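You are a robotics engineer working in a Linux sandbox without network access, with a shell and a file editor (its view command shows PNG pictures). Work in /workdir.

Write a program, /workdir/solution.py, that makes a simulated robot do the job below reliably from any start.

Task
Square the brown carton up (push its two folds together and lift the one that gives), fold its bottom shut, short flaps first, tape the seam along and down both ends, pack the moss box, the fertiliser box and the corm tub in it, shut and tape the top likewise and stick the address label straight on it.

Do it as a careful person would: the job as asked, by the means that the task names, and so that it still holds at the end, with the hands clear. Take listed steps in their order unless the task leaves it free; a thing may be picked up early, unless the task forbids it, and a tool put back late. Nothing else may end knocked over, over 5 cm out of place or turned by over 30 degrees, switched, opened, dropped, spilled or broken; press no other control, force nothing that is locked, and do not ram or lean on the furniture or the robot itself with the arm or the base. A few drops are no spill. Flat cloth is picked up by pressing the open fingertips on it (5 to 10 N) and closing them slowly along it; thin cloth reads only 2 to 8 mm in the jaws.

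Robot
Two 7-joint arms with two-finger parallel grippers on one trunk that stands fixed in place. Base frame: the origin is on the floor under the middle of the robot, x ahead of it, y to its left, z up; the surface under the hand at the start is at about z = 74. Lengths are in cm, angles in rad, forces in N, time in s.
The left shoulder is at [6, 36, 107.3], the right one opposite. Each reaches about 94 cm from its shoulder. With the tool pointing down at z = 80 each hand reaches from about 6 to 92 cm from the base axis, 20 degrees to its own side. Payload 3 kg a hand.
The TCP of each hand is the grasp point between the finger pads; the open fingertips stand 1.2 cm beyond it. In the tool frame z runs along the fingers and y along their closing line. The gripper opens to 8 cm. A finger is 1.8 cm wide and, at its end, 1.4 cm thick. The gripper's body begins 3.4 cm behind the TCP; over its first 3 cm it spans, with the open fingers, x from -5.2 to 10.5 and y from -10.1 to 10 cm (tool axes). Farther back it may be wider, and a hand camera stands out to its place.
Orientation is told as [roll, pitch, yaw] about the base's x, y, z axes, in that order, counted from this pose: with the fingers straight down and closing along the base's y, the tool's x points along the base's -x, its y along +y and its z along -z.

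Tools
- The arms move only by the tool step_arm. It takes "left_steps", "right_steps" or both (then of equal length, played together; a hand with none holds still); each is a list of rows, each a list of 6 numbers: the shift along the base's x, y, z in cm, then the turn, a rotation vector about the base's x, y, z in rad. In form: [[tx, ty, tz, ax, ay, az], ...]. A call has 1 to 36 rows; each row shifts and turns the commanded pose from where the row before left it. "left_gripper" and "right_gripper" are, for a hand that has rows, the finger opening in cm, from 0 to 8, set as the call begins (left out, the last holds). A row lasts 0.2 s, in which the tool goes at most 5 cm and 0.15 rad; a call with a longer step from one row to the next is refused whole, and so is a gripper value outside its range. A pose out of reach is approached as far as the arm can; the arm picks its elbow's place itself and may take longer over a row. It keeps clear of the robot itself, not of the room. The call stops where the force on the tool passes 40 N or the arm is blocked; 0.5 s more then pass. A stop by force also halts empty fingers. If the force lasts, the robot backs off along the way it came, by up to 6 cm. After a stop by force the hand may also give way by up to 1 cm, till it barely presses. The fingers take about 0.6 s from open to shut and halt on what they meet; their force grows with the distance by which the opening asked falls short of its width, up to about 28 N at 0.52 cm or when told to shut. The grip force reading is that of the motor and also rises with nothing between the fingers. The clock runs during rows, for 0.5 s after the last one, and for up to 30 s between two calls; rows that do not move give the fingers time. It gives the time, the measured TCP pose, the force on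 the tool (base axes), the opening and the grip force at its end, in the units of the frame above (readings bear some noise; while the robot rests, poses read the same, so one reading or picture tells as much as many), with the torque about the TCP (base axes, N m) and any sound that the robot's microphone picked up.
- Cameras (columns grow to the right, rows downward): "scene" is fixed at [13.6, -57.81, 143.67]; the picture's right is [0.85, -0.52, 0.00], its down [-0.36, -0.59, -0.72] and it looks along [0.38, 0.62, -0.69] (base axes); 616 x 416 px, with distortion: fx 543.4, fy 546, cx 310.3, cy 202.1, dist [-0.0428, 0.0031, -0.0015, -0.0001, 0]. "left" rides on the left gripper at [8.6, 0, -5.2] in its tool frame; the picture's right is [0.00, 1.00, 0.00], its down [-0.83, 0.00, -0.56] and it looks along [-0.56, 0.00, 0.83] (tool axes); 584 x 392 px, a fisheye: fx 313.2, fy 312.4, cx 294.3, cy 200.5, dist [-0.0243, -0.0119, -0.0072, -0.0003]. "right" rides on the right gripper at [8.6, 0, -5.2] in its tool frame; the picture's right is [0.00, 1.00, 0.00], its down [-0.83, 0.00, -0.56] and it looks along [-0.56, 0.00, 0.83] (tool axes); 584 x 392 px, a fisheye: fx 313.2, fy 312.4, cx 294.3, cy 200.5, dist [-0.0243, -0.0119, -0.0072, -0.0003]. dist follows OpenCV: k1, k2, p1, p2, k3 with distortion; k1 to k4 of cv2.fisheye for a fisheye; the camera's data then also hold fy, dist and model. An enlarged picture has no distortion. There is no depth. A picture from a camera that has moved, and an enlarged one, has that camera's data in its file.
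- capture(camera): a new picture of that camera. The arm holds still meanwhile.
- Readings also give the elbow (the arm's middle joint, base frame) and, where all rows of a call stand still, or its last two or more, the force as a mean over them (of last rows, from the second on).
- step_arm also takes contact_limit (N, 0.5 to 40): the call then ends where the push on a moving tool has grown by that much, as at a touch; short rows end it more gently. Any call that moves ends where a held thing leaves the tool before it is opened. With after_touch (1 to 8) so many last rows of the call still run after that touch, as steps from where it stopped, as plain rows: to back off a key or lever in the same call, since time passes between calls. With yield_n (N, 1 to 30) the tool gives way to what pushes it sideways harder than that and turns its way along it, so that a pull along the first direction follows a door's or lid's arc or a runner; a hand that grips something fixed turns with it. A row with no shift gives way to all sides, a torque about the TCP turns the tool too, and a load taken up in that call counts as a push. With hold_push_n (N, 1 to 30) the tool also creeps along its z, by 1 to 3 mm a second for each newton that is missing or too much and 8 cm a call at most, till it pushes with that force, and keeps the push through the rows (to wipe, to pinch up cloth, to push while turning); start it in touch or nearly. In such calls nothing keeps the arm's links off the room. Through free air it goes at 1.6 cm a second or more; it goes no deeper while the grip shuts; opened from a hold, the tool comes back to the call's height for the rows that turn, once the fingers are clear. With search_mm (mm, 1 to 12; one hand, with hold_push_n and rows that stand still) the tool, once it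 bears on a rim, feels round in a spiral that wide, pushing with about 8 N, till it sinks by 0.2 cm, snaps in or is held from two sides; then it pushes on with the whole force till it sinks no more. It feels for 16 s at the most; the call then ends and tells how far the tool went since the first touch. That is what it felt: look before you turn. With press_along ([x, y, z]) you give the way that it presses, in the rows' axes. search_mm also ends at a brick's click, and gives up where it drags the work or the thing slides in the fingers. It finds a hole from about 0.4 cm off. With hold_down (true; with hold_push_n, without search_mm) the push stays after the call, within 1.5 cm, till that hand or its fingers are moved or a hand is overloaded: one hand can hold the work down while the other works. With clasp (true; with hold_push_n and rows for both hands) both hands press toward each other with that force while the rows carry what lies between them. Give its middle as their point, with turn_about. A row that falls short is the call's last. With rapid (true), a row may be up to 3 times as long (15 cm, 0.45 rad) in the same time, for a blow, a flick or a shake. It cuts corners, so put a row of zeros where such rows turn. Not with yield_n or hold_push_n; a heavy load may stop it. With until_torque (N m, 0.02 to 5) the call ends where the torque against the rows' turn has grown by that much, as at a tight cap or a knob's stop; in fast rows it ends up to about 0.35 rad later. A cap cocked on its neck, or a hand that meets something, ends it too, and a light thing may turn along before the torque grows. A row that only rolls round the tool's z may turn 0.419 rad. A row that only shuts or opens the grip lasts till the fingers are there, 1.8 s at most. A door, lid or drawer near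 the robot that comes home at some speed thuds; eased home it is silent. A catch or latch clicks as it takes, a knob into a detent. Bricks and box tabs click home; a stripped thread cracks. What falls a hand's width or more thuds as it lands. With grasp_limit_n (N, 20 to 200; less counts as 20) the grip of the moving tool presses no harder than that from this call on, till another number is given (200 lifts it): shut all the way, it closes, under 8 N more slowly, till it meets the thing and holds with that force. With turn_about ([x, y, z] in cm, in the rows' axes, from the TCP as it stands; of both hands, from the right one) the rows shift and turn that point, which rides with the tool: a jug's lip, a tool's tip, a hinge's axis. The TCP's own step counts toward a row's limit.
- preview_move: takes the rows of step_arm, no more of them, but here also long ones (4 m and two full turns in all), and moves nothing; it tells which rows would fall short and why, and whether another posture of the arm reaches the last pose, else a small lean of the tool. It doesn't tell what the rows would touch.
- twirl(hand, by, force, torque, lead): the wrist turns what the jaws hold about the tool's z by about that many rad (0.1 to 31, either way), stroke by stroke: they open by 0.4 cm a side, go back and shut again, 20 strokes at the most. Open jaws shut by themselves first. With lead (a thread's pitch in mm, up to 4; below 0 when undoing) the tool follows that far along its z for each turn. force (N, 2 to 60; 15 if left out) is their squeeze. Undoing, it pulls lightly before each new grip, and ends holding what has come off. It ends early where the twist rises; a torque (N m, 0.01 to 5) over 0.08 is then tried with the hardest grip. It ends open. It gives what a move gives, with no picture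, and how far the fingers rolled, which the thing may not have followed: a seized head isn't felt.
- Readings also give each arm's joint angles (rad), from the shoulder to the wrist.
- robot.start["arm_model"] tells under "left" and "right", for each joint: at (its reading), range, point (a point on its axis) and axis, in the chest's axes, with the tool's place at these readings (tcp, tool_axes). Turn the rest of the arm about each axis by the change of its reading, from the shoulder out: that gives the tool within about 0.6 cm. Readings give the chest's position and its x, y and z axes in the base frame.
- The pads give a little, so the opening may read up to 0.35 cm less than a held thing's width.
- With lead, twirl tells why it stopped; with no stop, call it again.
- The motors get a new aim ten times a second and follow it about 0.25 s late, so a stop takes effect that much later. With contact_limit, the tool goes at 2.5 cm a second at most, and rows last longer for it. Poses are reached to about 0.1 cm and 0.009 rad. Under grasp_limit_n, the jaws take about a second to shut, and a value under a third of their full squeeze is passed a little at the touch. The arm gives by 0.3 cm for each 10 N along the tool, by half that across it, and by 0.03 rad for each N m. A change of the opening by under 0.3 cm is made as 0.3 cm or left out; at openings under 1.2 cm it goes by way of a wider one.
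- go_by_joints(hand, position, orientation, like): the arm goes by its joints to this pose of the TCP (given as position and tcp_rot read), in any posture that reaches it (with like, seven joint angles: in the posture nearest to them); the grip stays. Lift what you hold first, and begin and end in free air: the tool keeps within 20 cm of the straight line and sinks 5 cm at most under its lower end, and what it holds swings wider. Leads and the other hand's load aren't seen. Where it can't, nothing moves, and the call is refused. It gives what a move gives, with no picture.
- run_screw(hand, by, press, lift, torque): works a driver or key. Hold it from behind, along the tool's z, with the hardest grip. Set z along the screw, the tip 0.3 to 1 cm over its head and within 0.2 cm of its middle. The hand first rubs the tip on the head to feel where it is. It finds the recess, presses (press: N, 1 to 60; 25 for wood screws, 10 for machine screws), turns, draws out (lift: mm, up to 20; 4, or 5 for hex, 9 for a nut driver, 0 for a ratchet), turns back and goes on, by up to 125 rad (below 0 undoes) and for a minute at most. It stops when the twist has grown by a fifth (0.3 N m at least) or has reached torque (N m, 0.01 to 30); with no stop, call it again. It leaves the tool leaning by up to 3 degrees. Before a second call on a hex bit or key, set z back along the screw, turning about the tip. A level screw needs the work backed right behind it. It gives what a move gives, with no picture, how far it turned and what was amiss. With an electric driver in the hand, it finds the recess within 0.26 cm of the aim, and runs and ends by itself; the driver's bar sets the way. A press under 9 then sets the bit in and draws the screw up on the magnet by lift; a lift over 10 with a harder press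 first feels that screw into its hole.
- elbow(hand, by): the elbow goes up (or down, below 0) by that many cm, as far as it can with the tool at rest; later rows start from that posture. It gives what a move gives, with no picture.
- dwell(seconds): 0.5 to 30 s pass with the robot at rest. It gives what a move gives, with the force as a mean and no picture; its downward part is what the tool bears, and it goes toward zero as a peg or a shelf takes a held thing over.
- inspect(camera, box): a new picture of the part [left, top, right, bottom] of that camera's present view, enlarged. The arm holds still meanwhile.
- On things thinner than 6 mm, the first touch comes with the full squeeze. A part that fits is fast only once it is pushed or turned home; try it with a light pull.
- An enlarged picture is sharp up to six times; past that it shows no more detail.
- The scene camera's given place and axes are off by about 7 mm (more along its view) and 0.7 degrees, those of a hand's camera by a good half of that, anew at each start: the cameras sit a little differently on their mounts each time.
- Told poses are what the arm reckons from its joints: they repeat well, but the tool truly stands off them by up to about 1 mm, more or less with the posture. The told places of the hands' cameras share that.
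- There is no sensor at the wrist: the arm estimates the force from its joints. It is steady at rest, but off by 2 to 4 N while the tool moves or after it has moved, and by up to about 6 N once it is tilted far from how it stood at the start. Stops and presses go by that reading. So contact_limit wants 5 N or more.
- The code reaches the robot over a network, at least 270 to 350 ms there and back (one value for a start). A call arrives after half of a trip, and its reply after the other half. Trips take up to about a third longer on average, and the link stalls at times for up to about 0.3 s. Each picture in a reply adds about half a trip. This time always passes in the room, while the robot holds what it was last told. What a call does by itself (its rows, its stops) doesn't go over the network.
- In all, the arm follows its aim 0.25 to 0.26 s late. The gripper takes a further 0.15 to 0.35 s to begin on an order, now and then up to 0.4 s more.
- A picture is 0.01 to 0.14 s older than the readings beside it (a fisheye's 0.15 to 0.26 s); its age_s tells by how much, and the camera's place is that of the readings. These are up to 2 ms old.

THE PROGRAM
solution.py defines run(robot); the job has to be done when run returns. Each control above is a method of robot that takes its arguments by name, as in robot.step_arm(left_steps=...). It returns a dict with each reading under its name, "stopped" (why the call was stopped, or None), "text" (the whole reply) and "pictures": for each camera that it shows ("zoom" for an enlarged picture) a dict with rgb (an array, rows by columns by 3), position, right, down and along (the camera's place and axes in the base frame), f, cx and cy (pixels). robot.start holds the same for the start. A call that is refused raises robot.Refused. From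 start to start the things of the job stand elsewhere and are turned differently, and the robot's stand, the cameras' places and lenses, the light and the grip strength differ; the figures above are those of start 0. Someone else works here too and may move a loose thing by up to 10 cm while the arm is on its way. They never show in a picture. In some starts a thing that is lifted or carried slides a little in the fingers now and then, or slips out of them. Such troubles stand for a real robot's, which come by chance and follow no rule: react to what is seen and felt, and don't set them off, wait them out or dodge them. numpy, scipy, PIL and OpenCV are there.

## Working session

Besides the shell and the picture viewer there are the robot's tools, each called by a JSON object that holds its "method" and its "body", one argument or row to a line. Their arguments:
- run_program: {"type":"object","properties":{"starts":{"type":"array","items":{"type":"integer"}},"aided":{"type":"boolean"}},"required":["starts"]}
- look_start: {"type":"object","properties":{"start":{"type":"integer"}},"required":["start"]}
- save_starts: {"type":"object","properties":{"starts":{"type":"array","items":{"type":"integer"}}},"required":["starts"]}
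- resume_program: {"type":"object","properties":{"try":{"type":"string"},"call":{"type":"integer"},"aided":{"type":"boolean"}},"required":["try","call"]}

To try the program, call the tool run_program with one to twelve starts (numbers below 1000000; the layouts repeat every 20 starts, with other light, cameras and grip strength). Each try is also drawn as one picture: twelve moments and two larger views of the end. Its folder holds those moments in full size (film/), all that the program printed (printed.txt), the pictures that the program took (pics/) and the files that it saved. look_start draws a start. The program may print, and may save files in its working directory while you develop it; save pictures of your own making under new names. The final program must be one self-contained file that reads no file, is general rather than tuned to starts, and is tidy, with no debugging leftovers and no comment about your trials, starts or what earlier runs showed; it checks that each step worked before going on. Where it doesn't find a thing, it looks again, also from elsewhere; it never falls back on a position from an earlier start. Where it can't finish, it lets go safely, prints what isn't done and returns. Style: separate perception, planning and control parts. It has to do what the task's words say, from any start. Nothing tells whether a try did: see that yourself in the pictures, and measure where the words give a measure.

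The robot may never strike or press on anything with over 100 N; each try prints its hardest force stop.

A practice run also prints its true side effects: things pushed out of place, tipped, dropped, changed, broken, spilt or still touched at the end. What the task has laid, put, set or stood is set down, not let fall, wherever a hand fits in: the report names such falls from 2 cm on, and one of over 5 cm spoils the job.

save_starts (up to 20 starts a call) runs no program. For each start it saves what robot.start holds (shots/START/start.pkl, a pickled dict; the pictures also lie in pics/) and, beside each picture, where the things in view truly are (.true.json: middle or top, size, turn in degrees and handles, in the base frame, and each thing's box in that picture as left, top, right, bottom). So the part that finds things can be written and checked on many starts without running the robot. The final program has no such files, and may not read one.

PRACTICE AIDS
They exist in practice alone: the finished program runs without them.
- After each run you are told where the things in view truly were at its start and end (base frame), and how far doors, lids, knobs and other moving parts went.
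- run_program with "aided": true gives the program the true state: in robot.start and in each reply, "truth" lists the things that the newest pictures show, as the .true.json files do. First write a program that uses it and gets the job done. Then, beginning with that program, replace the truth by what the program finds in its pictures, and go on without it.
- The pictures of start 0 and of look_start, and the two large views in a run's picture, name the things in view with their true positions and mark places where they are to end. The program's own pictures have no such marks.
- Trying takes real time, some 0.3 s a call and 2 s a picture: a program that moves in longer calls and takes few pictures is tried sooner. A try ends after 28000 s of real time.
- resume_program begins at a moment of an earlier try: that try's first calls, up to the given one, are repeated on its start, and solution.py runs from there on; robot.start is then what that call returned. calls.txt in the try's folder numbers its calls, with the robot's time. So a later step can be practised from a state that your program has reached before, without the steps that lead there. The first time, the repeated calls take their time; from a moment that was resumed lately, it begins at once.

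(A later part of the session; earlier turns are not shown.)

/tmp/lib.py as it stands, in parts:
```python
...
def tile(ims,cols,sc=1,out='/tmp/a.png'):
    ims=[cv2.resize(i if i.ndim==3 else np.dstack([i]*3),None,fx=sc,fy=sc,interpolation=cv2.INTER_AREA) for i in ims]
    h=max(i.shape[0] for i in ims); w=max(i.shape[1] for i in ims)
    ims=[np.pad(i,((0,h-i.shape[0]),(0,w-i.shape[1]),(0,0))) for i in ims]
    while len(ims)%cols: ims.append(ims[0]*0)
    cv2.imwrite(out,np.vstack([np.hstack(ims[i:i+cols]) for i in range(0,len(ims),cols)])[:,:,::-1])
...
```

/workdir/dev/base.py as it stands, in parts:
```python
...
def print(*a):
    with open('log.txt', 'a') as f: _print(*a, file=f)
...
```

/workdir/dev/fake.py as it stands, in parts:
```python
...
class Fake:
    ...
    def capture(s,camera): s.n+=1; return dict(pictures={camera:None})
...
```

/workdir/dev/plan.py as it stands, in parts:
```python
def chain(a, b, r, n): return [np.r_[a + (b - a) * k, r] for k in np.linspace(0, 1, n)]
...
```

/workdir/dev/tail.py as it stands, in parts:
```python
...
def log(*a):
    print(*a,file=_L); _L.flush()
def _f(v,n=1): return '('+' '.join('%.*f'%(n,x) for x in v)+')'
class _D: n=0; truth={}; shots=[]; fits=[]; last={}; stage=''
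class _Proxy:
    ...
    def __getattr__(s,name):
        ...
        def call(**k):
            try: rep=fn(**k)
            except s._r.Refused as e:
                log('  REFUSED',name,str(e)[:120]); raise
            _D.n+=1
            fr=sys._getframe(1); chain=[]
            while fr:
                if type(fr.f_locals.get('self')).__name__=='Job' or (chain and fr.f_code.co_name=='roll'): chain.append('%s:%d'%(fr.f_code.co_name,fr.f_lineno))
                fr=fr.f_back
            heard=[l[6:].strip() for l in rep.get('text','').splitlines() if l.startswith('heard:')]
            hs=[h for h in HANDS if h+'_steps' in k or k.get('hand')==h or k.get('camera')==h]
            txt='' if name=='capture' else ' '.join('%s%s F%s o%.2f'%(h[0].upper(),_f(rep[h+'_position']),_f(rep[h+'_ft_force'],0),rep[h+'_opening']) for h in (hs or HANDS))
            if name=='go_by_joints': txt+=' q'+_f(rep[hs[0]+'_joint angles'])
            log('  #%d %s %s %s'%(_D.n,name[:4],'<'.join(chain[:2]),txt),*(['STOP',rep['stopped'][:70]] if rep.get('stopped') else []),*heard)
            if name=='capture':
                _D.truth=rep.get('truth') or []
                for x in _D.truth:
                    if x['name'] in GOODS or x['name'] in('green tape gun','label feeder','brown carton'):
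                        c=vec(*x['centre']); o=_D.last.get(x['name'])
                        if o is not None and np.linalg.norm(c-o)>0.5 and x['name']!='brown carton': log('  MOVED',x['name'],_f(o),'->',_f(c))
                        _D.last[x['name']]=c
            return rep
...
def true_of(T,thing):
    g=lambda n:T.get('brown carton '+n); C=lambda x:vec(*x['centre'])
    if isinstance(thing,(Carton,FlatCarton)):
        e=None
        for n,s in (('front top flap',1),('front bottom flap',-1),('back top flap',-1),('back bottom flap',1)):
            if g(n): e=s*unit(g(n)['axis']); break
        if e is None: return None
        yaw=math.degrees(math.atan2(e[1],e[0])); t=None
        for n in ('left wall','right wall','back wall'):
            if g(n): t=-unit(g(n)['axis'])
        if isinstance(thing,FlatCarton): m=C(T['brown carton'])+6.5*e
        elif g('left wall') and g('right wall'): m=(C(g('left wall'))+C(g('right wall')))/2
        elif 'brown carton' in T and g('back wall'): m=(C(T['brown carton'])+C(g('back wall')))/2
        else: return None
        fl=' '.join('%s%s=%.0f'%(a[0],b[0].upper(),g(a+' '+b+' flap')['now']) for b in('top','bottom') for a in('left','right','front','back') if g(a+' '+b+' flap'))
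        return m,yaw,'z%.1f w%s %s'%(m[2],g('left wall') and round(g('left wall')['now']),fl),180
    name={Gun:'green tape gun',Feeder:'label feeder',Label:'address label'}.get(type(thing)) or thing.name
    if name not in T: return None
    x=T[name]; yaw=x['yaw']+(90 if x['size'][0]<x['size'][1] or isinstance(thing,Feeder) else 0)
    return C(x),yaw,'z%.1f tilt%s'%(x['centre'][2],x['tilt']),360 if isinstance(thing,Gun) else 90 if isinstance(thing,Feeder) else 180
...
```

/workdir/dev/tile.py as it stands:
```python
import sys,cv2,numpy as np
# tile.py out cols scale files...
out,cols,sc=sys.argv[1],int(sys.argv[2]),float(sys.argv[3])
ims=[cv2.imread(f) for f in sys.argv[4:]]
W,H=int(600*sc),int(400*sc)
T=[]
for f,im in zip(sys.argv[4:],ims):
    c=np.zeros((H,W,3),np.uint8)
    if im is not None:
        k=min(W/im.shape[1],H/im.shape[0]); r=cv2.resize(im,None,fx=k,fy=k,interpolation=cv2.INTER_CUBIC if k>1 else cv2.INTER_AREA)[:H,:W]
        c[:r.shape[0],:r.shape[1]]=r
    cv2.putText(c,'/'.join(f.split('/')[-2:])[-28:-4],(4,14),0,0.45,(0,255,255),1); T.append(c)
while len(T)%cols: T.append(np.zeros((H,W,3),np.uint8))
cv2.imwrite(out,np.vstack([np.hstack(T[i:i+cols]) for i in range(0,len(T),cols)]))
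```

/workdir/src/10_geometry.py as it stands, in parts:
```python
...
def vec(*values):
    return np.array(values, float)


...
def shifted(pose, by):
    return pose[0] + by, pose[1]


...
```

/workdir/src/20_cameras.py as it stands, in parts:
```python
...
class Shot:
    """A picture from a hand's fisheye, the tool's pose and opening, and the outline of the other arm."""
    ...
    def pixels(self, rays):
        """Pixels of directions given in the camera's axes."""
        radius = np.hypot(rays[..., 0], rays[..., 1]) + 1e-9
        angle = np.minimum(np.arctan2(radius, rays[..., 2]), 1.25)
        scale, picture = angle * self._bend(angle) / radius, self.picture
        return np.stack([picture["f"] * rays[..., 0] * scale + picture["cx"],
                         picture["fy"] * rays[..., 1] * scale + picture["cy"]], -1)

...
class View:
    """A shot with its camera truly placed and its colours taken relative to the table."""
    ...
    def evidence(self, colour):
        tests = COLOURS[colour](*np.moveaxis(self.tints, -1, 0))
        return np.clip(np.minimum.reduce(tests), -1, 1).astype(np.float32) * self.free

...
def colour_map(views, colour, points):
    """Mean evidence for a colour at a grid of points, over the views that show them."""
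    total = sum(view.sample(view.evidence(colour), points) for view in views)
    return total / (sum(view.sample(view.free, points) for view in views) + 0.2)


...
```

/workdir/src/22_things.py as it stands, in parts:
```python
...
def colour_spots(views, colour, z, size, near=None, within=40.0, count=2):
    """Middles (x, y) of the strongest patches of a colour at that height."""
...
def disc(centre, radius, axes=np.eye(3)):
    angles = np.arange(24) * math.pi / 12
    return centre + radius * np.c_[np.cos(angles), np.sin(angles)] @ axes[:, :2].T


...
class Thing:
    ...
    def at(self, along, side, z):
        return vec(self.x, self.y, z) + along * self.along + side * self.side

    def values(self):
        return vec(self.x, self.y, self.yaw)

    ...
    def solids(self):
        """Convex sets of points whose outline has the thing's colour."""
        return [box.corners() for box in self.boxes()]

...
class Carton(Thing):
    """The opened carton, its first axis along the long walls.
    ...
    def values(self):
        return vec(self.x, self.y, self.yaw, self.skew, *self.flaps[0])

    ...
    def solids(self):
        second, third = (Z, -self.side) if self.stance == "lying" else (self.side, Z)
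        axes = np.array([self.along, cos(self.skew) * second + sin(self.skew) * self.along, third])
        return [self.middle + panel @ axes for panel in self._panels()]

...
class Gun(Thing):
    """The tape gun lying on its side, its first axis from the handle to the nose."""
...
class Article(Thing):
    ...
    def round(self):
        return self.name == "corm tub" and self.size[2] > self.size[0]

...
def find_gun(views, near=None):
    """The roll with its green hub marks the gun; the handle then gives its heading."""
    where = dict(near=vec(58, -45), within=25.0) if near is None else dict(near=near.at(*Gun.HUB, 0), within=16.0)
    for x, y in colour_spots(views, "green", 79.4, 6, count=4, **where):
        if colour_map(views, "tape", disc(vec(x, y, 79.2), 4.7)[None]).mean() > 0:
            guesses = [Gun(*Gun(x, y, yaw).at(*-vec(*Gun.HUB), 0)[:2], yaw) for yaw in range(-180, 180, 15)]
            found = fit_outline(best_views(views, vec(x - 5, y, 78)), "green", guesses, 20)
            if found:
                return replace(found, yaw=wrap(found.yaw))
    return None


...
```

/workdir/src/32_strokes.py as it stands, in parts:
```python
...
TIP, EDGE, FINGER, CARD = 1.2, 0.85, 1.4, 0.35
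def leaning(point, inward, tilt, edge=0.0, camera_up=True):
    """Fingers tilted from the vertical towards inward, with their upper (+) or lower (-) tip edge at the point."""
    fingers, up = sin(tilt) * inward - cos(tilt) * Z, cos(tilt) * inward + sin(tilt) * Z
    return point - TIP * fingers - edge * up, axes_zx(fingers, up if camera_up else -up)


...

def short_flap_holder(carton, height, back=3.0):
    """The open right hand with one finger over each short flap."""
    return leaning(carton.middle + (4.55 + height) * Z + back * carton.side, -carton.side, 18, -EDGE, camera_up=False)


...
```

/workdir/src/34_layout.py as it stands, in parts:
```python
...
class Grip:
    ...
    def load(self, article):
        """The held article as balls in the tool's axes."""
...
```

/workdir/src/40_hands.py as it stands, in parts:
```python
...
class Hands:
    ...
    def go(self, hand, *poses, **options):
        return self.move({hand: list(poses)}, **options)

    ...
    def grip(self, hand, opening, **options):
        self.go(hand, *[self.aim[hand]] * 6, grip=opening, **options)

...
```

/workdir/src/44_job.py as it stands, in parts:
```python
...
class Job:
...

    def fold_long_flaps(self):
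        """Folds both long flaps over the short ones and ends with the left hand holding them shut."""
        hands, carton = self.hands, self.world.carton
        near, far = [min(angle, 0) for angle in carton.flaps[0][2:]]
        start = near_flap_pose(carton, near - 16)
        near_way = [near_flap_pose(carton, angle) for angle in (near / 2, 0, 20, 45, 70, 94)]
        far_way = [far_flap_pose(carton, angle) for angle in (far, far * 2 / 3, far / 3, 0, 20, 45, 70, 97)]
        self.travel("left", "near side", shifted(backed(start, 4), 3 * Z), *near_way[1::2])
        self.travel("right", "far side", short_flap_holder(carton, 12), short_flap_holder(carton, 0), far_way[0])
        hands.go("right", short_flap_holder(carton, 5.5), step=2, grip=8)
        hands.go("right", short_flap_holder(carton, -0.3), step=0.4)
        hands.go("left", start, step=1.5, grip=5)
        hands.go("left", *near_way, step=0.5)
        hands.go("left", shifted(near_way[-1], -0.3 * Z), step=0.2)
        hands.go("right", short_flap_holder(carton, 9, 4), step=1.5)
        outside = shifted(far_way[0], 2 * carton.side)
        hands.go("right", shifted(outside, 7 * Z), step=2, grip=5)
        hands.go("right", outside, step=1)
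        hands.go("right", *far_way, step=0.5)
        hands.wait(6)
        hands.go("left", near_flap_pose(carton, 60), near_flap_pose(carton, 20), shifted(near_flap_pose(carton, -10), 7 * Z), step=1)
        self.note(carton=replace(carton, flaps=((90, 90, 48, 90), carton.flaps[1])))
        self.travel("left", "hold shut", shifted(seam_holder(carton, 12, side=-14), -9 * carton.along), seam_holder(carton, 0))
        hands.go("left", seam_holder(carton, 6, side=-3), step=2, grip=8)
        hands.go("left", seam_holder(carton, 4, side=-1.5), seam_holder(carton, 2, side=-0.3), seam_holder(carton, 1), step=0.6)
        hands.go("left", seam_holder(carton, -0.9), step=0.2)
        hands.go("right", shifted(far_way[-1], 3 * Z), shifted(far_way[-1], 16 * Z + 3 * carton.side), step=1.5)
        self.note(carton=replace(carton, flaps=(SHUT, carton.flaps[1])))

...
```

View /workdir/runs/063_start16/film.png

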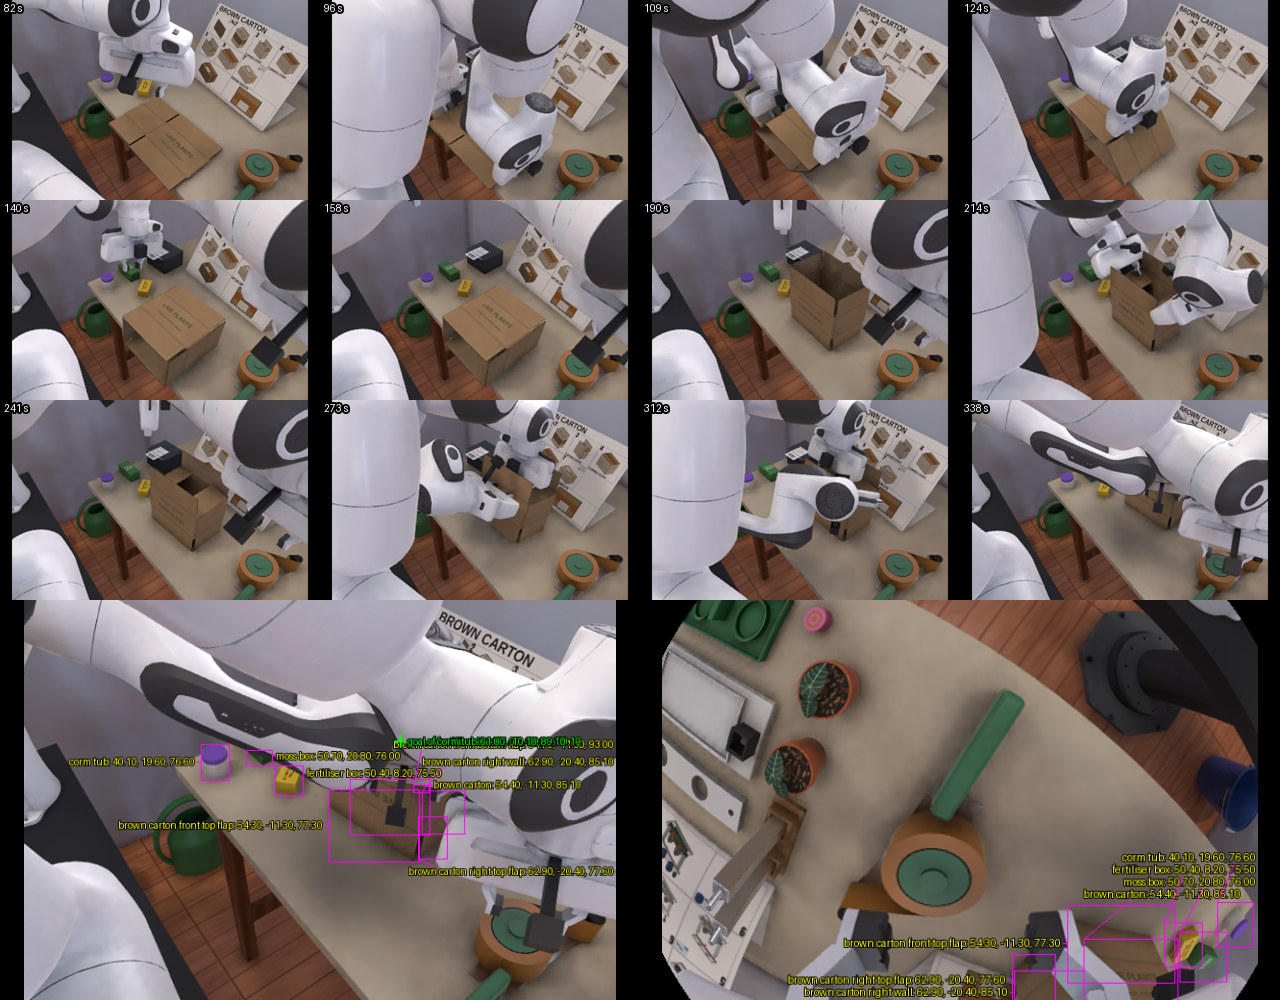

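```bash
cd /workdir && python3 - <<'E'
p='dev/tail.py'; s=open(p).read()
s=s.replace('''            log('  #%d %s %s %s'%(_D.n,name[:4],'<'.join(chain[:2]),txt),''','''            n0=_D.n
            if name in('step_arm','dwell') and chain and any(c.split(':')[0] in PEEK for c in chain[:1+(chain[0][:4]=='roll')]):
                T={}
                for cam in('left','right','scene'):
                    r2=s._r.capture(camera=cam); _D.n+=1; T.update({x['name']:x for x in r2.get('truth') or []})
                    cv2.imwrite('p%d%s.png'%(n0,cam[0]),r2['pictures'][cam]['rgb'][:,:,::-1])
                try: t=true_of(T,Carton(0,0,0)); txt+=' |%s y%.0f %s'%(_f(t[0][:2]),t[1],t[2])
                except Exception: pass
                for nm in PEEK_THINGS:
                    if nm in T: txt+=' |%s%s y%.0f t%s'%(nm[:4],_f(T[nm]['centre']),T[nm]['yaw'],T[nm]['tilt'])
            log('  #%d %s %s %s'%(n0,name[:4],chain[0] if chain[0][:4]!='roll' else chain[1],txt),''').replace('''            fr=sys._getframe(1); chain=[]''','''            fr=sys._getframe(1); chain=[]''')
s=s.replace("if type(fr.f_locals.get('self')).__name__=='Job' or (chain and fr.f_code.co_name=='roll'): chain.append('%s:%d'%(fr.f_code.co_name,fr.f_lineno))","if type(fr.f_locals.get('self')).__name__=='Job' or fr.f_code.co_name=='roll': chain.append('%s:%d'%(fr.f_code.co_name,fr.f_lineno-JOB_LINE))")
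s=s.replace("fl=' '.join('%s%s=%.0f'%(a[0],b[0].upper(),g(a+' '+b+' flap')['now']) for b in('top','bottom') for a in('left','right','front','back') if g(a+' '+b+' flap'))",
"fl=' '.join(b[0].upper()+','.join('%d'%round(g(a+' '+b+' flap')['now']) if g(a+' '+b+' flap') else '?' for a in('left','right','front','back')) for b in('top','bottom'))")
open(p,'w').write(s)
p='build'; s=open(p).read()
s=s.replace("import glob,sys,base64,pickle","import glob,sys,base64,pickle,os")
s=s.replace("    s+='\\nLAST=","    s+='\\nPEEK=%r\\nPEEK_THINGS=%r\\nJOB_LINE=%d'%(os.environ.get('PEEK','').split(),[x for x in os.environ.get('THINGS','').split(',') if x],s[:s.index('# Control: the job')].count('\\n')-1)\n    s+='\\nLAST=")
open(p,'w').write(s)
p='src/44_job.py'; s=open(p).read()
s=s.replace('''        hands.go("left", *near_way, step=0.5)
''','''        for pose in near_way:
            hands.go("left", pose, step=0.5)
''')
open(p,'w').write(s)
E
python3 - <<'E'
import json,glob
f=sorted(glob.glob('/workdir/shots/16/**/*scene*.true.json',recursive=True))[0]
for x in json.load(open(f)): 
    if 'flap' in x['name'] or 'wall' in x['name']: print(x['name'],x['size'])
E
PEEK=fold_long_flaps ./build 5 063_start16 5
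```

```text
call 115Traceback (most recent call last):
  File "<stdin>", line 4, in <module>
TypeError: string indices must be integers, not 'str'
```

{"method": "resume_program", "body": {
  "try": "063_start16",
  "call": 115,
  "aided": true
}}

```text
start 16: the program ran to its end; ended at 377 s after 97 calls; force stops 0; side effects: carton front bottom is still touched; picture: runs/064_start16/film.png
truly, at the start (base frame, cm): brown carton middle [46.3, -8.7, 74.2], turned -107.0 degrees; moss box middle [50.7, 20.8, 76.0], turned -178.0 degrees; brown carton inside top [42.5, -7.5, 80.8], turned -107.0 degrees; fertiliser box middle [50.4, 8.2, 75.5], turned 41.0 degrees; corm tub middle [40.1, 19.6, 76.6], turned 119.0 degrees; address label middle [63.3, 18.0, 81.5], turned -85.0 degrees; brown carton back top flap middle [50.1, -23.4, 75.0], turned to 0.0 degrees (shut 90.0, open 0.0); brown carton right top flap middle [48.7, -26.6, 74.4], turned to -0.0 degrees (shut 90.0, open 0.0); brown carton back wall middle [42.6, -21.1, 75.0], turned to 178.0 degrees (shut 90.0, open 0.0); label feeder middle [67.2, 18.3, 77.7], turned -85.0 degrees; brown carton front top flap middle [53.9, -11.0, 74.2], turned to 0.0 degrees (shut 90.0, open 0.0); brown carton right wall middle [41.5, -24.5, 74.4], turned to 2.0 degrees (shut 90.0, open 0.0); brown carton left top flap middle [54.5, -7.5, 74.8], turned to 0.0 degrees (shut 90.0, open 0.0); green tape gun middle [51.8, -42.9, 76.9], turned 2.0 degrees; brown carton left wall middle [47.3, -5.3, 74.8], turned to 2.0 degrees (shut 90.0, open 0.0); brown carton back bottom flap middle [35.0, -18.8, 75.0], turned to 0.0 degrees (shut 90.0, open 0.0)
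truly, at the end (base frame, cm): brown carton middle [55.0, -11.1, 85.1], turned -82.0 degrees; moss box middle [50.7, 20.8, 76.0], turned -178.0 degrees; fertiliser box middle [50.4, 8.2, 75.5], turned 41.0 degrees; corm tub middle [40.1, 19.6, 76.6], turned 119.0 degrees; brown carton front bottom flap middle [55.3, -11.0, 93.0], turned to 4.3 degrees (shut 90.0, open 0.0); brown carton right bottom flap middle [62.8, -17.2, 89.9], turned to 79.9 degrees (shut 90.0, open 0.0); brown carton right wall middle [63.2, -20.4, 85.1], turned to 87.6 degrees (shut 90.0, open 0.0); brown carton front top flap middle [54.9, -11.1, 77.3], turned to -2.6 degrees (shut 90.0, open 0.0); brown carton right top flap middle [63.1, -20.4, 77.6], turned to -0.0 degrees (shut 90.0, open 0.0); brown carton back bottom flap middle [68.2, -9.7, 93.0], turned to 1.2 degrees (shut 90.0, open 0.0); green tape gun middle [51.8, -42.9, 76.9], turned 2.0 degrees; seedling pot middle [44.5, -59.5, 78.0], turned 170.0 degrees; seedling pot middle [53.0, -59.5, 78.0], turned -170.0 degrees; square post middle [61.7, -59.5, 83.2], turned -90.0 degrees; carton leaflet middle [80.7, -12.3, 87.3], turned -92.0 degrees; light module middle [39.6, -65.2, 74.9], turned 90.0 degrees
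truly, parts that move: brown carton back top flap turns from 90 (shut) to 0 (open) degrees: 0 at the start, 0 to 15.1 on the way, 8.1 at the end; brown carton right top flap turns from 90 (shut) to 0 (open) degrees: -0 at the start, -0 to -0 on the way, -0 at the end; brown carton back wall turns from 90 (shut) to 0 (open) degrees: 178 at the start, 45 to 178 on the way, 92.4 at the end; brown carton front top flap turns from 90 (shut) to 0 (open) degrees: 0 at the start, -3.2 to 2.3 on the way, -2.6 at the end; brown carton right wall turns from 90 (shut) to 0 (open) degrees: 2 at the start, 2 to 135 on the way, 87.6 at the end; brown carton left top flap turns from 90 (shut) to 0 (open) degrees: 0 at the start, 0 to 0 on the way, 0 at the end; brown carton left wall turns from 90 (shut) to 0 (open) degrees: 2 at the start, 2 to 135 on the way, 87.6 at the end; brown carton back bottom flap turns from 90 (shut) to 0 (open) degrees: 0 at the start, -2.1 to 7.5 on the way, 1.2 at the end
```

```bash
cd /workdir && ./lg 064_start16 90
```

```text
STEP 5 shut and tape the bottom call 115 t=252
  #118 fold_long_flaps:315 R(54.7 -13.9 96.5) F(1 -2 2) o8.00 |(51.9 -14.2) y-85 z85.1 w88 T?,0,0,1 B80,80,0,0
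  #122 fold_long_flaps:316 R(54.7 -14.0 90.8) F(0 -2 6) o8.00 |(52.0 -14.2) y-85 z85.2 w88 T?,0,0,1 B92,92,0,-2
  #126 fold_long_flaps:317 L(42.4 -15.0 94.5) F(0 -2 1) o5.03 |(52.0 -14.1) y-85 z85.2 wNone T?,0,0,1 B92,93,0,-2
  #130 fold_long_flaps:319 L(43.9 -14.8 94.9) F(-3 -4 -0) o5.03 |(52.0 -14.0) y-85 z85.2 w88 T?,0,0,1 B92,93,2,-2
  #134 fold_long_flaps:319 L(43.9 -14.8 94.9) F(-3 -4 0) o5.03 |(52.0 -14.0) y-85 z85.2 w88 T?,0,0,1 B92,93,2,-2
  #138 fold_long_flaps:319 L(45.8 -14.6 94.6) F(-6 -3 -0) o5.03 |(52.8 -14.0) y-85 z85.6 w87 T?,0,0,1 B94,95,7,-2
  #142 fold_long_flaps:319 L(47.2 -14.5 93.9) F(-6 -2 2) o5.03 |(54.0 -13.8) y-85 z86.0 wNone T?,0,0,2 B99,100,6,-1
  #146 fold_long_flaps:319 L(48.2 -14.6 92.7) F(-7 -2 2) o5.03 |(55.0 -13.8) y-85 z86.2 wNone T?,0,0,6 B102,104,4,3
  #150 fold_long_flaps:319 L(48.5 -14.6 91.3) F(-9 -3 6) o5.01 |(55.8 -13.7) y-85 z85.8 wNone T?,0,0,15 B?,101,0,6
  #154 fold_long_flaps:320 L(48.5 -14.6 91.2) F(-9 -2 11) o5.01 |(55.8 -13.8) y-85 z85.8 wNone T?,0,0,? B?,100,0,6
  #158 fold_long_flaps:321 R(55.6 -13.9 100.0) F(0 -1 1) o8.00 |(57.4 -13.5) y-85 z85.1 w87 T?,0,0,4 B80,85,0,1
  #162 fold_long_flaps:323 R(61.9 -10.4 102.5) F(-0 -3 0) o4.99 |(57.4 -13.5) y-85 z85.1 w87 T0,0,0,4 B80,85,0,1
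  #166 fold_long_flaps:324 R(61.9 -10.4 95.5) F(2 -0 1) o4.99 |(57.4 -13.5) y-85 z85.1 w87 T?,0,0,4 B80,85,0,1
  #170 fold_long_flaps:325 R(54.9 -11.0 91.3) F(2 -1 9) o4.99 |(57.3 -13.5) y-85 z85.1 w87 T0,0,0,3 B86,85,0,2
  #174 dwel fold_long_flaps:326 L(48.9 -14.4 90.8) F(-0 -2 0) o5.03 R(54.9 -11.0 91.3) F(2 -1 9) o4.99 |(57.3 -13.4) y-85 z85.1 wNone T?,0,0,3 B86,85,0,3
  #178 fold_long_flaps:327 L(42.9 -14.9 101.8) F(0 -3 -3) o5.03 |(57.2 -13.5) y-85 z85.1 wNone T?,0,1,2 B86,85,0,3
  #185 fold_long_flaps:330 L(49.2 -19.7 97.2) F(-2 -1 -0) o8.00 |(57.0 -13.6) y-85 z85.1 wNone T?,0,2,2 B88,84,0,4
  #189 fold_long_flaps:331 L(52.0 -19.8 92.5) F(-4 -6 5) o8.00 |(57.2 -13.4) y-85 z85.1 wNone T?,0,0,4 B88,84,12,6
  #193 fold_long_flaps:332 L(52.1 -19.8 90.9) F(-4 -5 12) o8.00 |(57.4 -13.3) y-85 z85.1 wNone T?,0,-1,5 B88,85,11,8
  #197 fold_long_flaps:333 R(57.6 -10.7 106.9) F(1 -2 0) o4.99 |(57.8 -13.0) y-84 z85.1 w87 T?,0,-3,7 B86,91,6,1
  FIT Carton  (57.5 -12.6 -84.0 3.2 90.0 90.0 90.0 90.0) v2 ERR -0.42 -0.46 -0.3 | z85.1 w87 T0,0,-3,8 B86,92,4,1
  #206 lean_holder:337 L(53.1 -19.0 90.8) F(-1 -3 8) o8.00
TROUBLE 5 the tape gun was not found
<run_path>.Trouble: the tape gun was not found
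```

```bash
cd /workdir && grep "^## l" runs/020_start16/log.txt | cut -c1-190; grep -n "def flap_pose" -A14 dev/p1.py | cut -c1-170; python3 - <<'E'
import json,glob
f=sorted(glob.glob('/workdir/shots/16/**/*scene*.true.json',recursive=True))[0]
d=json.load(open(f))
for x in (d['things'] if 'things' in d else list(d.values())[0]): 
    if 'flap' in x['name'] or 'wall' in x['name']: print(x['name'],x['size'])
E
```

```text
## l25 C[43.7, -19.7, 85.1] y-85.0 t90 BBF=20 BTF=0 BW=90.2 FBF=19.3 FTF=0.9 LBF=80.6 LTF=0 LW=89.8 RBF=80.9 RW=89.8  FL [-9.1, -4.2, 3.1] FR [8.8, -1.3, 3.9]
## l35 C[43.6, -19.7, 85.1] y-85.0 t90 BBF=22.7 BTF=-0.4 BW=90.1 FBF=22.6 FTF=1.3 LBF=81.3 LTF=0 LW=89.9 RBF=81.4 RW=89.9  FL [-17.0, -2.2, 7.9] FR [19.0, 0.7, 8.0]
## l50 C[44.6, -19.5, 85.7] y-85.0 t92 BBF=55.8 BTF=3.2 BW=90.8 FBF=32.6 FTF=0 LBF=86.5 LW=89.2 RBF=87.5 RTF=-0 RW=89.2  FL [-10.9, -3.3, 1.1] FR [9.1, -1.2, 3.0]
## l80 C[44.5, -19.5, 85.1] y-85.0 t90 BBF=73.9 BTF=1.8 BW=90.8 FBF=59.9 FTF=3 LBF=88.3 LW=89.2 RBF=88.7 RTF=-0 RW=89.2  FL [-5.3, -4.4, 13.3] FR [5.9, -0.7, 7.0]
## l95 C[44.4, -19.5, 85.1] y-85.0 t90 BBF=86.8 BTF=1.4 BW=90.8 FBF=78.8 FTF=3.4 LBF=89.4 LW=89.2 RBF=89.4 RTF=-0 RW=89.2  FL [-1.0, -5.5, 12.4] FR [2.6, -1.5, 9.0]
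## l92 C[44.4, -19.5, 85.1] y-85.0 t90 BBF=87.6 BTF=1.3 BW=90.8 FBF=83.3 FTF=3.4 LBF=89.4 LW=89.2 RBF=89.5 RTF=-0 RW=89.2  FL [-2.5, -2.5, 9.8] FR [2.5, -1.6, 7.9]
## lrel C[45.1, -19.6, 85.1] y-84.0 t90 BBF=50.8 BTF=1.8 BW=91 FBF=47.8 FTF=-0.1 LBF=87 RBF=87.3 RTF=-0 RW=89  FL [0.6, -0.1, -1.7] FR [0.5, -1.7, 1.6]
93:def flap_pose(h, i, half, ang, r, tau, shift=0):
94-    a=math.radians(ang); t=math.radians(tau)
95-    p = h-half*i + r*(math.sin(a)*i+math.cos(a)*Z) + 0.35*(-math.cos(a)*i+math.sin(a)*Z) + shift*np.cross(Z,i)
96-    return side(i,p,tau,edge=-0.85 if ang>90-tau else 0.85)
97-def short_flaps(b, m, e, a0=-25):
98-    h = m+4.2*Z
99-    P = lambda *a: [flap_pose(h,i,10,*a) for i in (e,-e)]
100-    go2(b,[P(a0,4.5,60)],lg=4,rg=4, v=2)
101-    go2(b,[P(0,4,60),P(20,3.6,56),P(40,3,52),P(60,2.7,50),P(90,2.4,48),P(120,2.3,46)],v=0.5)
102-    go2(b,[P(150,2.3,44)],v=0.15); b.last=b.r.dwell(seconds=8)
103-    go2(b,[P(100,2.3,44),[(p-5*R[:,2]+2*Z,R) for p,R in P(100,2.3,44)]],v=0.5)
104-    go2(b,[[side(i,h-18*i+18*Z,50) for i in (e,-e)]])
105-def spin(P): return P[0], P[1]@np.diag([-1.,-1,1])
106-def long_flaps(b, m, e, a0=-25):
107-    h = m+4.55*Z; f=np.cross(Z,e)Traceback (most recent call last):
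  File "<stdin>", line 5, in <module>
KeyError: 'size'
```

```bash
cd /workdir && grep "^## \(held\|b\|c\|left\|both\|rest\)" runs/051_start16/log.txt | cut -c1-200 | sed 's/[A-Z]BF=[-0-9.]* //g; s/[BLR]W=[-0-9.]* //g'; grep "^## " runs/047_start16/log.txt | head -5 | cut -c1-200| sed 's/[A-Z]BF=[-0-9.]* //g; s/[BLR]W=[-0-9.]* //g'; python3 dev/tile.py /tmp/a.png 3 0.7 runs/064_start16/p130l.png runs/064_start16/p138l.png runs/064_start16/p138r.png runs/064_start16/p122r.png runs/064_start16/p130s.png runs/064_start16/p138s.png
```

```text
## held C[57.1, -18.6, 78.7] y-95.0 t90 BTF=-56.6 FTF=-57.8 LTF=91 RTF=91  FL [-1.2, 0.4, -1.8] FR [1.6, 0.7, 5.4]
## b-28 C[57.1, -18.6, 78.7] y-95.0 t90 BTF=-29.5 FTF=-57.8 LTF=91.1 RTF=91.1  FL [-1.9, -1.3, -1.8] FR [2.2, -0.1, 5.1]
## b0 C[57.1, -18.6, 78.7] y-95.0 t90 BTF=0 FTF=-57.8 LTF=91.2 RTF=91.2  FL [-3.0, -1.9, -1.3] FR [0.8, -1.2, 5.0]
## b20 C[57.1, -18.6, 78.7] y-95.0 t90 BTF=19.4 FTF=-57.8 LTF=91.3 RTF=91.2  FL [-3.2, -1.9, 0.7] FR [0.4, -0.9, 5.2]
## b45 C[57.3, -18.6, 78.7] y-95.0 t88 BTF=40.6 FTF=-57.8 LTF=92 RTF=91.9  FL [-6.7, -0.8, 0.3] FR [5.0, -2.7, 4.7]
## b70 C[57.6, -18.7, 78.7] y-95.0 t90 BTF=61.5 FTF=-57.6 LTF=90.7 RTF=90.7  FL [-2.3, -4.4, 6.7] FR [2.4, -1.9, 5.7]
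## b92 C[57.6, -18.7, 78.7] y-95.0 t90 BTF=83.8 FTF=-57.6 LTF=90.6 RTF=90.6  FL [-2.0, -3.2, 7.0] FR [2.0, -2.0, 6.0]
## left holds C[57.6, -18.7, 78.7] y-95.0 t90 BTF=89.4 FTF=-57 LTF=89.6 RTF=89.6  FL [-1.0, -2.5, 6.7] FR [0.7, -3.1, -1.1]
## c-57 C[57.2, -18.6, 78.7] y-94.0 t90 BTF=90 FTF=-53.7 LTF=89.6 RTF=89.6  FL [-0.2, -1.8, 5.5] FR [3.9, -1.3, 3.8]
## c-38 C[57.2, -18.6, 78.7] y-94.0 t90 BTF=90 FTF=-35.2 LTF=89.6 RTF=89.6  FL [0.2, -1.8, 5.3] FR [4.7, -1.7, 0.3]
## c-19 C[57.2, -18.6, 78.8] y-94.0 t90 BTF=90 FTF=-18.1 LTF=89.6 RTF=89.6  FL [0.4, -2.1, 5.2] FR [3.8, -3.0, -0.8]
## c0 C[57.2, -18.6, 78.8] y-94.0 t90 BTF=90 FTF=1.7 LTF=89.6 RTF=89.6  FL [1.1, -1.8, 5.1] FR [2.8, -1.8, 1.3]
## c20 C[57.2, -18.6, 78.8] y-94.0 t90 BTF=90 FTF=21.3 LTF=89.6 RTF=89.6  FL [1.3, -1.7, 5.2] FR [4.1, -2.7, 0.2]
## c45 C[57.2, -18.6, 78.8] y-94.0 t90 BTF=90 FTF=44.8 LTF=89.6 RTF=89.6  FL [1.3, -1.6, 5.7] FR [5.8, -2.0, 1.8]
## c70 C[57.2, -18.6, 78.7] y-94.0 t90 BTF=90 FTF=67.1 LTF=89.6 RTF=89.6  FL [1.3, -1.7, 5.5] FR [-0.8, -0.7, 7.6]
## c92 C[56.2, -18.6, 78.7] y-95.0 t90 BTF=90 FTF=82.2 LTF=89.6 RTF=89.6  FL [1.2, -1.6, 5.0] FR [8.5, -2.4, 7.3]
## both C[56.2, -18.6, 78.7] y-95.0 t90 BTF=90 FTF=83.4 LTF=89.7 RTF=89.6  FL [1.1, -1.7, 5.5] FR [8.3, -2.4, 6.5]
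## rest C[56.5, -18.6, 78.7] y-95.0 t90 BTF=48.6 FTF=41 LTF=86.4 RTF=87  FL [0.5, -1.4, -0.6] FR [1.3, -1.6, 0.1]
## in C[56.5, -18.1, 78.7] y-91.0 t90 BTF=1 FTF=1 LTF=-0.7 RTF=-0  FL [0.6, -1.2, 1.4] FR [-0.7, -2.5, 1.1]
## -40 C[56.5, -18.0, 78.7] y-91.0 t90 BTF=-34.4 FTF=-37.3 LTF=-0.7 RTF=-0  FL [6.7, -0.9, 3.8] FR [-6.7, -0.7, 4.7]
## -100 C[56.5, -18.0, 78.7] y-91.0 t90 BTF=-96.9 FTF=-98.9 LTF=-0.7 RTF=-0  FL [-2.3, 1.2, 8.8] FR [-0.8, 0.4, 9.8]
## rest C[56.6, -18.0, 78.7] y-91.0 t90 BTF=-56.7 FTF=-58 LTF=-0.7 RTF=-0  FL [-0.4, -1.0, -1.0] FR [3.1, -1.5, -0.6]
## spread C[56.6, -18.0, 78.7] y-91.0 t90 BTF=-56.7 FTF=-58 LTF=-0.7 RTF=-0  FL [-1.2, 0.0, 0.4] FR [1.8, -0.5, 0.1]
```

View /tmp/a.png

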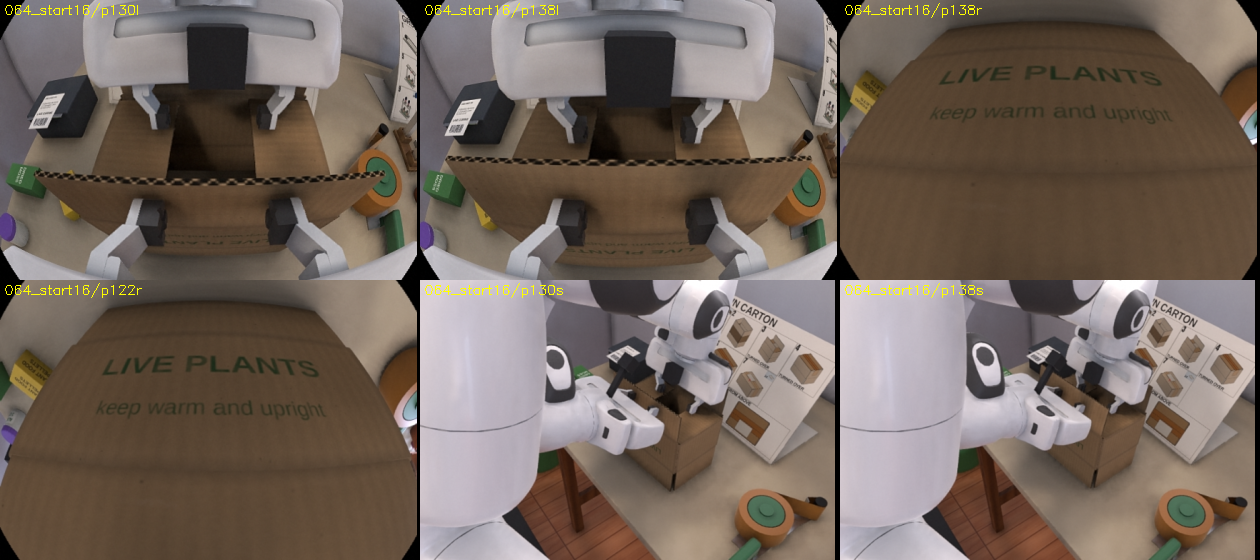

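```bash
cd /workdir && cat >> dev/lib.py <<'E'
class Run:
    def __init__(s,name):
        s.d=d='/workdir/runs/'+name; D=pickle.load(open(d+'/data.pkl','rb')); s.fits=D['fits']; s.mounts,s.tables=D['eyes']; s.shots={x['n']:x for x in D['shots']}
    def view(s,n):
        x=s.shots[n]; pic=dict(x['picture'],rgb=np.ascontiguousarray(cv2.imread(s.d+'/s%d.png'%n)[:,:,::-1]))
        sh=Shot(x['hand'],pic,x['tool'],x['opening'],x['partner']); sh.truth=x['truth']; return View(sh,s.mounts[sh.hand],s.tables[sh.hand])
def overlay(v,things=(),colour=None):
    im=v.shot.picture['rgb'].copy()
    if colour: im=np.dstack([((v.evidence(colour)+1)*127).astype(np.uint8)]*3)
    im[v.free==0]//=2
    for th,c in zip(things,((255,0,0),(0,255,0),(0,0,255))):
        for S in th.solids():
            S2=np.vstack([S]+[(S+x)/2 for x in S]); cv2.polylines(im,[cv2.convexHull(v.shot.pixels((S2-v.place)@v.axes).astype(np.int32))],True,c)
    return im
E
cp dev/lib.py /tmp/lib.py; cat > /tmp/t.py <<'E'
exec(open('/workdir/dev/lib.py').read())
R=Run('063_start16'); v=R.view(143); g=Gun(51.8,-42.9,2)
print(colour_spots([v],'green',79.4,6,count=4,near=g.at(*Gun.HUB,0),within=16.), g.at(*Gun.HUB,0))
print(colour_map([v],'tape',disc(g.at(*Gun.HUB,79.2),4.7)[None]))
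tile([overlay(v,[g]),overlay(v,[],'green'),overlay(v,[],'tape')],3,0.7)
E
python3 /tmp/t.py
```

```text
[(np.float64(54.98562633954473), np.float64(-41.85073431140913)), (np.float64(71.48562633954472), np.float64(-43.85073431140913)), (np.float64(53.98562633954473), np.float64(-25.850734311409127)), (np.float64(62.98562633954473), np.float64(-46.85073431140913))] [ 55.49 -41.85   0.  ]
[[ 0.   -0.83 -0.83 -0.83 -0.83 -0.83 -0.83 -0.83 -0.83 -0.83 -0.83 -0.83 -0.83 -0.82 -0.83 -0.81 -0.69 -0.6  -0.69 -0.48 -0.53 -0.77  0.    0.  ]]
```

View /tmp/a.png

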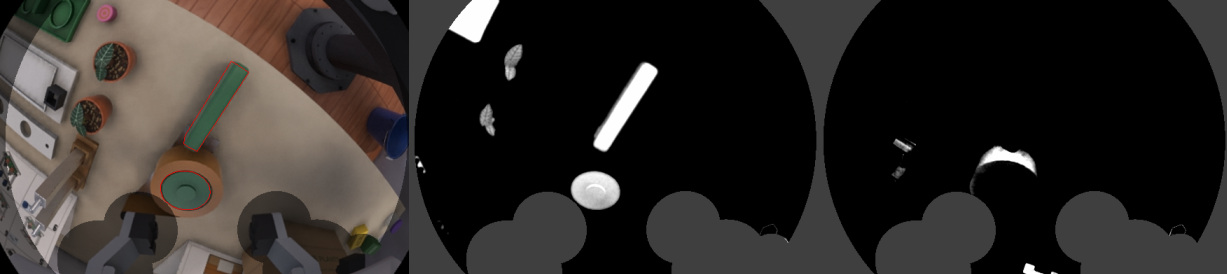

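```bash
cd /workdir && python3 - <<'E'
p='src/22_things.py'; s=open(p).read()
s=s.replace('colour_map(views, "tape", disc(vec(x, y, 79.2), 4.7)[None]).mean() > 0','colour_map(views, "card", disc(vec(x, y, 79.2), 4.7)[None]).mean() > -0.2')
open(p,'w').write(s)
p='src/32_strokes.py'; s=open(p).read()
s=s.replace('''    """The open right hand with one finger over each short flap."""
    return leaning(carton.middle + (4.55 + height) * Z + back * carton.side, -carton.side, 18, -EDGE, camera_up=False)''','''    """The right hand with one finger at the tip of each short flap."""
    return leaning(carton.middle + (4.55 + height) * Z + back * carton.side, -carton.side, 15, -EDGE, camera_up=False)''').replace("def short_flap_holder(carton, height, back=3.0)","def short_flap_holder(carton, height, back=2.5)")
open(p,'w').write(s)
p='src/44_job.py'; s=open(p).read()
a=s.index('        hands.go("right", short_flap_holder(carton, 5.5)'); b=s.index('        outside = shifted(far_way[0]')
s=s[:a]+'''        self.hold_short_flaps()
        hands.go("left", start, step=1.5, grip=5)
        for pose in near_way[:-1]:
            hands.go("left", pose, step=0.5)
        if carton.stance == "on flaps":
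            hands.grip("right", 3)
        hands.go("right", short_flap_holder(carton, 3, 3.5), short_flap_holder(carton, 9, 4), step=1)
        hands.go("left", near_way[-1], shifted(near_way[-1], -0.45 * Z), step=0.3)
'''+s[b:]
s=s.replace('''    def fold_long_flaps(self):''','''    def hold_short_flaps(self):
        """The right hand keeps the short flaps flat. The empty carton tips easily, so it is held between their tips."""
        hands, carton = self.hands, self.world.carton
        if carton.stance == "upright":
            hands.go("right", short_flap_holder(carton, 5.5), step=2, grip=8)
            hands.go("right", short_flap_holder(carton, -0.3), step=0.4)
        else:
            hands.go("right", short_flap_holder(carton, 3), step=2, grip=2.8)
            hands.go("right", short_flap_holder(carton, -0.2), step=0.6)
            hands.grip("right", 4.6)
            hands.go("right", short_flap_holder(carton, -1.2), step=0.3)

    def fold_long_flaps(self):''')
s=s.replace("(near / 2, 0, 20, 45, 70, 94)]","(near / 2, 0, 20, 45, 65, 94)]")
open(p,'w').write(s)
E
PEEK="fold_long_flaps hold_short_flaps run_tape" ./build 99 063_start16 5
```

```text
call 115
```

{"method": "resume_program", "body": {
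  "try": "063_start16",
  "call": 115,
  "aided": true
}}

```text
start 16: the program ran to its end; ended at 360 s after 89 calls; force stops 1, the hardest at 43 N; side effects: carton left bottom is still touched; carton front bottom is still touched; carton back bottom is still touched; picture: runs/065_start16/film.png
truly, at the start (base frame, cm): brown carton middle [46.3, -8.7, 74.2], turned -107.0 degrees; moss box middle [50.7, 20.8, 76.0], turned -178.0 degrees; brown carton inside top [42.5, -7.5, 80.8], turned -107.0 degrees; fertiliser box middle [50.4, 8.2, 75.5], turned 41.0 degrees; corm tub middle [40.1, 19.6, 76.6], turned 119.0 degrees; address label middle [63.3, 18.0, 81.5], turned -85.0 degrees; brown carton back top flap middle [50.1, -23.4, 75.0], turned to 0.0 degrees (shut 90.0, open 0.0); brown carton right top flap middle [48.7, -26.6, 74.4], turned to -0.0 degrees (shut 90.0, open 0.0); brown carton back wall middle [42.6, -21.1, 75.0], turned to 178.0 degrees (shut 90.0, open 0.0); label feeder middle [67.2, 18.3, 77.7], turned -85.0 degrees; brown carton front top flap middle [53.9, -11.0, 74.2], turned to 0.0 degrees (shut 90.0, open 0.0); brown carton right wall middle [41.5, -24.5, 74.4], turned to 2.0 degrees (shut 90.0, open 0.0); brown carton left top flap middle [54.5, -7.5, 74.8], turned to 0.0 degrees (shut 90.0, open 0.0); green tape gun middle [51.8, -42.9, 76.9], turned 2.0 degrees; brown carton left wall middle [47.3, -5.3, 74.8], turned to 2.0 degrees (shut 90.0, open 0.0); brown carton back bottom flap middle [35.0, -18.8, 75.0], turned to 0.0 degrees (shut 90.0, open 0.0)
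truly, at the end (base frame, cm): brown carton middle [48.7, -15.5, 85.6], turned -76.0 degrees; moss box middle [50.7, 20.8, 76.0], turned -178.0 degrees; fertiliser box middle [50.4, 8.2, 75.5], turned 41.0 degrees; corm tub middle [40.1, 19.6, 76.6], turned 119.0 degrees; address label middle [63.3, 18.0, 81.5], turned -85.0 degrees; brown carton left bottom flap middle [53.5, -7.4, 89.0], turned to 110.4 degrees (shut 90.0, open 0.0); brown carton front bottom flap middle [51.7, -15.1, 91.6], turned to 65.5 degrees (shut 90.0, open 0.0); brown carton right bottom flap middle [57.0, -21.0, 89.6], turned to 87.2 degrees (shut 90.0, open 0.0); brown carton back bottom flap middle [61.2, -13.2, 93.4], turned to 12.1 degrees (shut 90.0, open 0.0); brown carton back wall middle [61.8, -12.7, 85.6], turned to 91.5 degrees (shut 90.0, open 0.0); brown carton right wall middle [57.6, -24.0, 85.1], turned to 88.5 degrees (shut 90.0, open 0.0); brown carton back top flap middle [61.4, -12.3, 77.8], turned to 4.8 degrees (shut 90.0, open 0.0); brown carton front top flap middle [48.7, -15.1, 77.8], turned to 1.0 degrees (shut 90.0, open 0.0); brown carton right top flap middle [57.5, -23.6, 77.6], turned to 0.0 degrees (shut 90.0, open 0.0); carton leaflet middle [80.7, -12.3, 87.3], turned -92.0 degrees; green tape gun middle [51.8, -42.9, 76.9], turned 2.0 degrees
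truly, parts that move: brown carton back top flap turns from 90 (shut) to 0 (open) degrees: 0 at the start, 0 to 8.5 on the way, 4.8 at the end; brown carton right top flap turns from 90 (shut) to 0 (open) degrees: -0 at the start, -0 to -0 on the way, 0 at the end; brown carton back wall turns from 90 (shut) to 0 (open) degrees: 178 at the start, 90.9 to 178 on the way, 91.5 at the end; brown carton front top flap turns from 90 (shut) to 0 (open) degrees: 0 at the start, -10.2 to 1 on the way, 1 at the end; brown carton right wall turns from 90 (shut) to 0 (open) degrees: 2 at the start, 2 to 89.1 on the way, 88.5 at the end; brown carton left top flap turns from 90 (shut) to 0 (open) degrees: 0 at the start, 0 to 0 on the way, -0 at the end; brown carton left wall turns from 90 (shut) to 0 (open) degrees: 2 at the start, 2 to 89.1 on the way, 89.1 at the end; brown carton back bottom flap turns from 90 (shut) to 0 (open) degrees: 0 at the start, -3.8 to 25.1 on the way, 12.1 at the end
```

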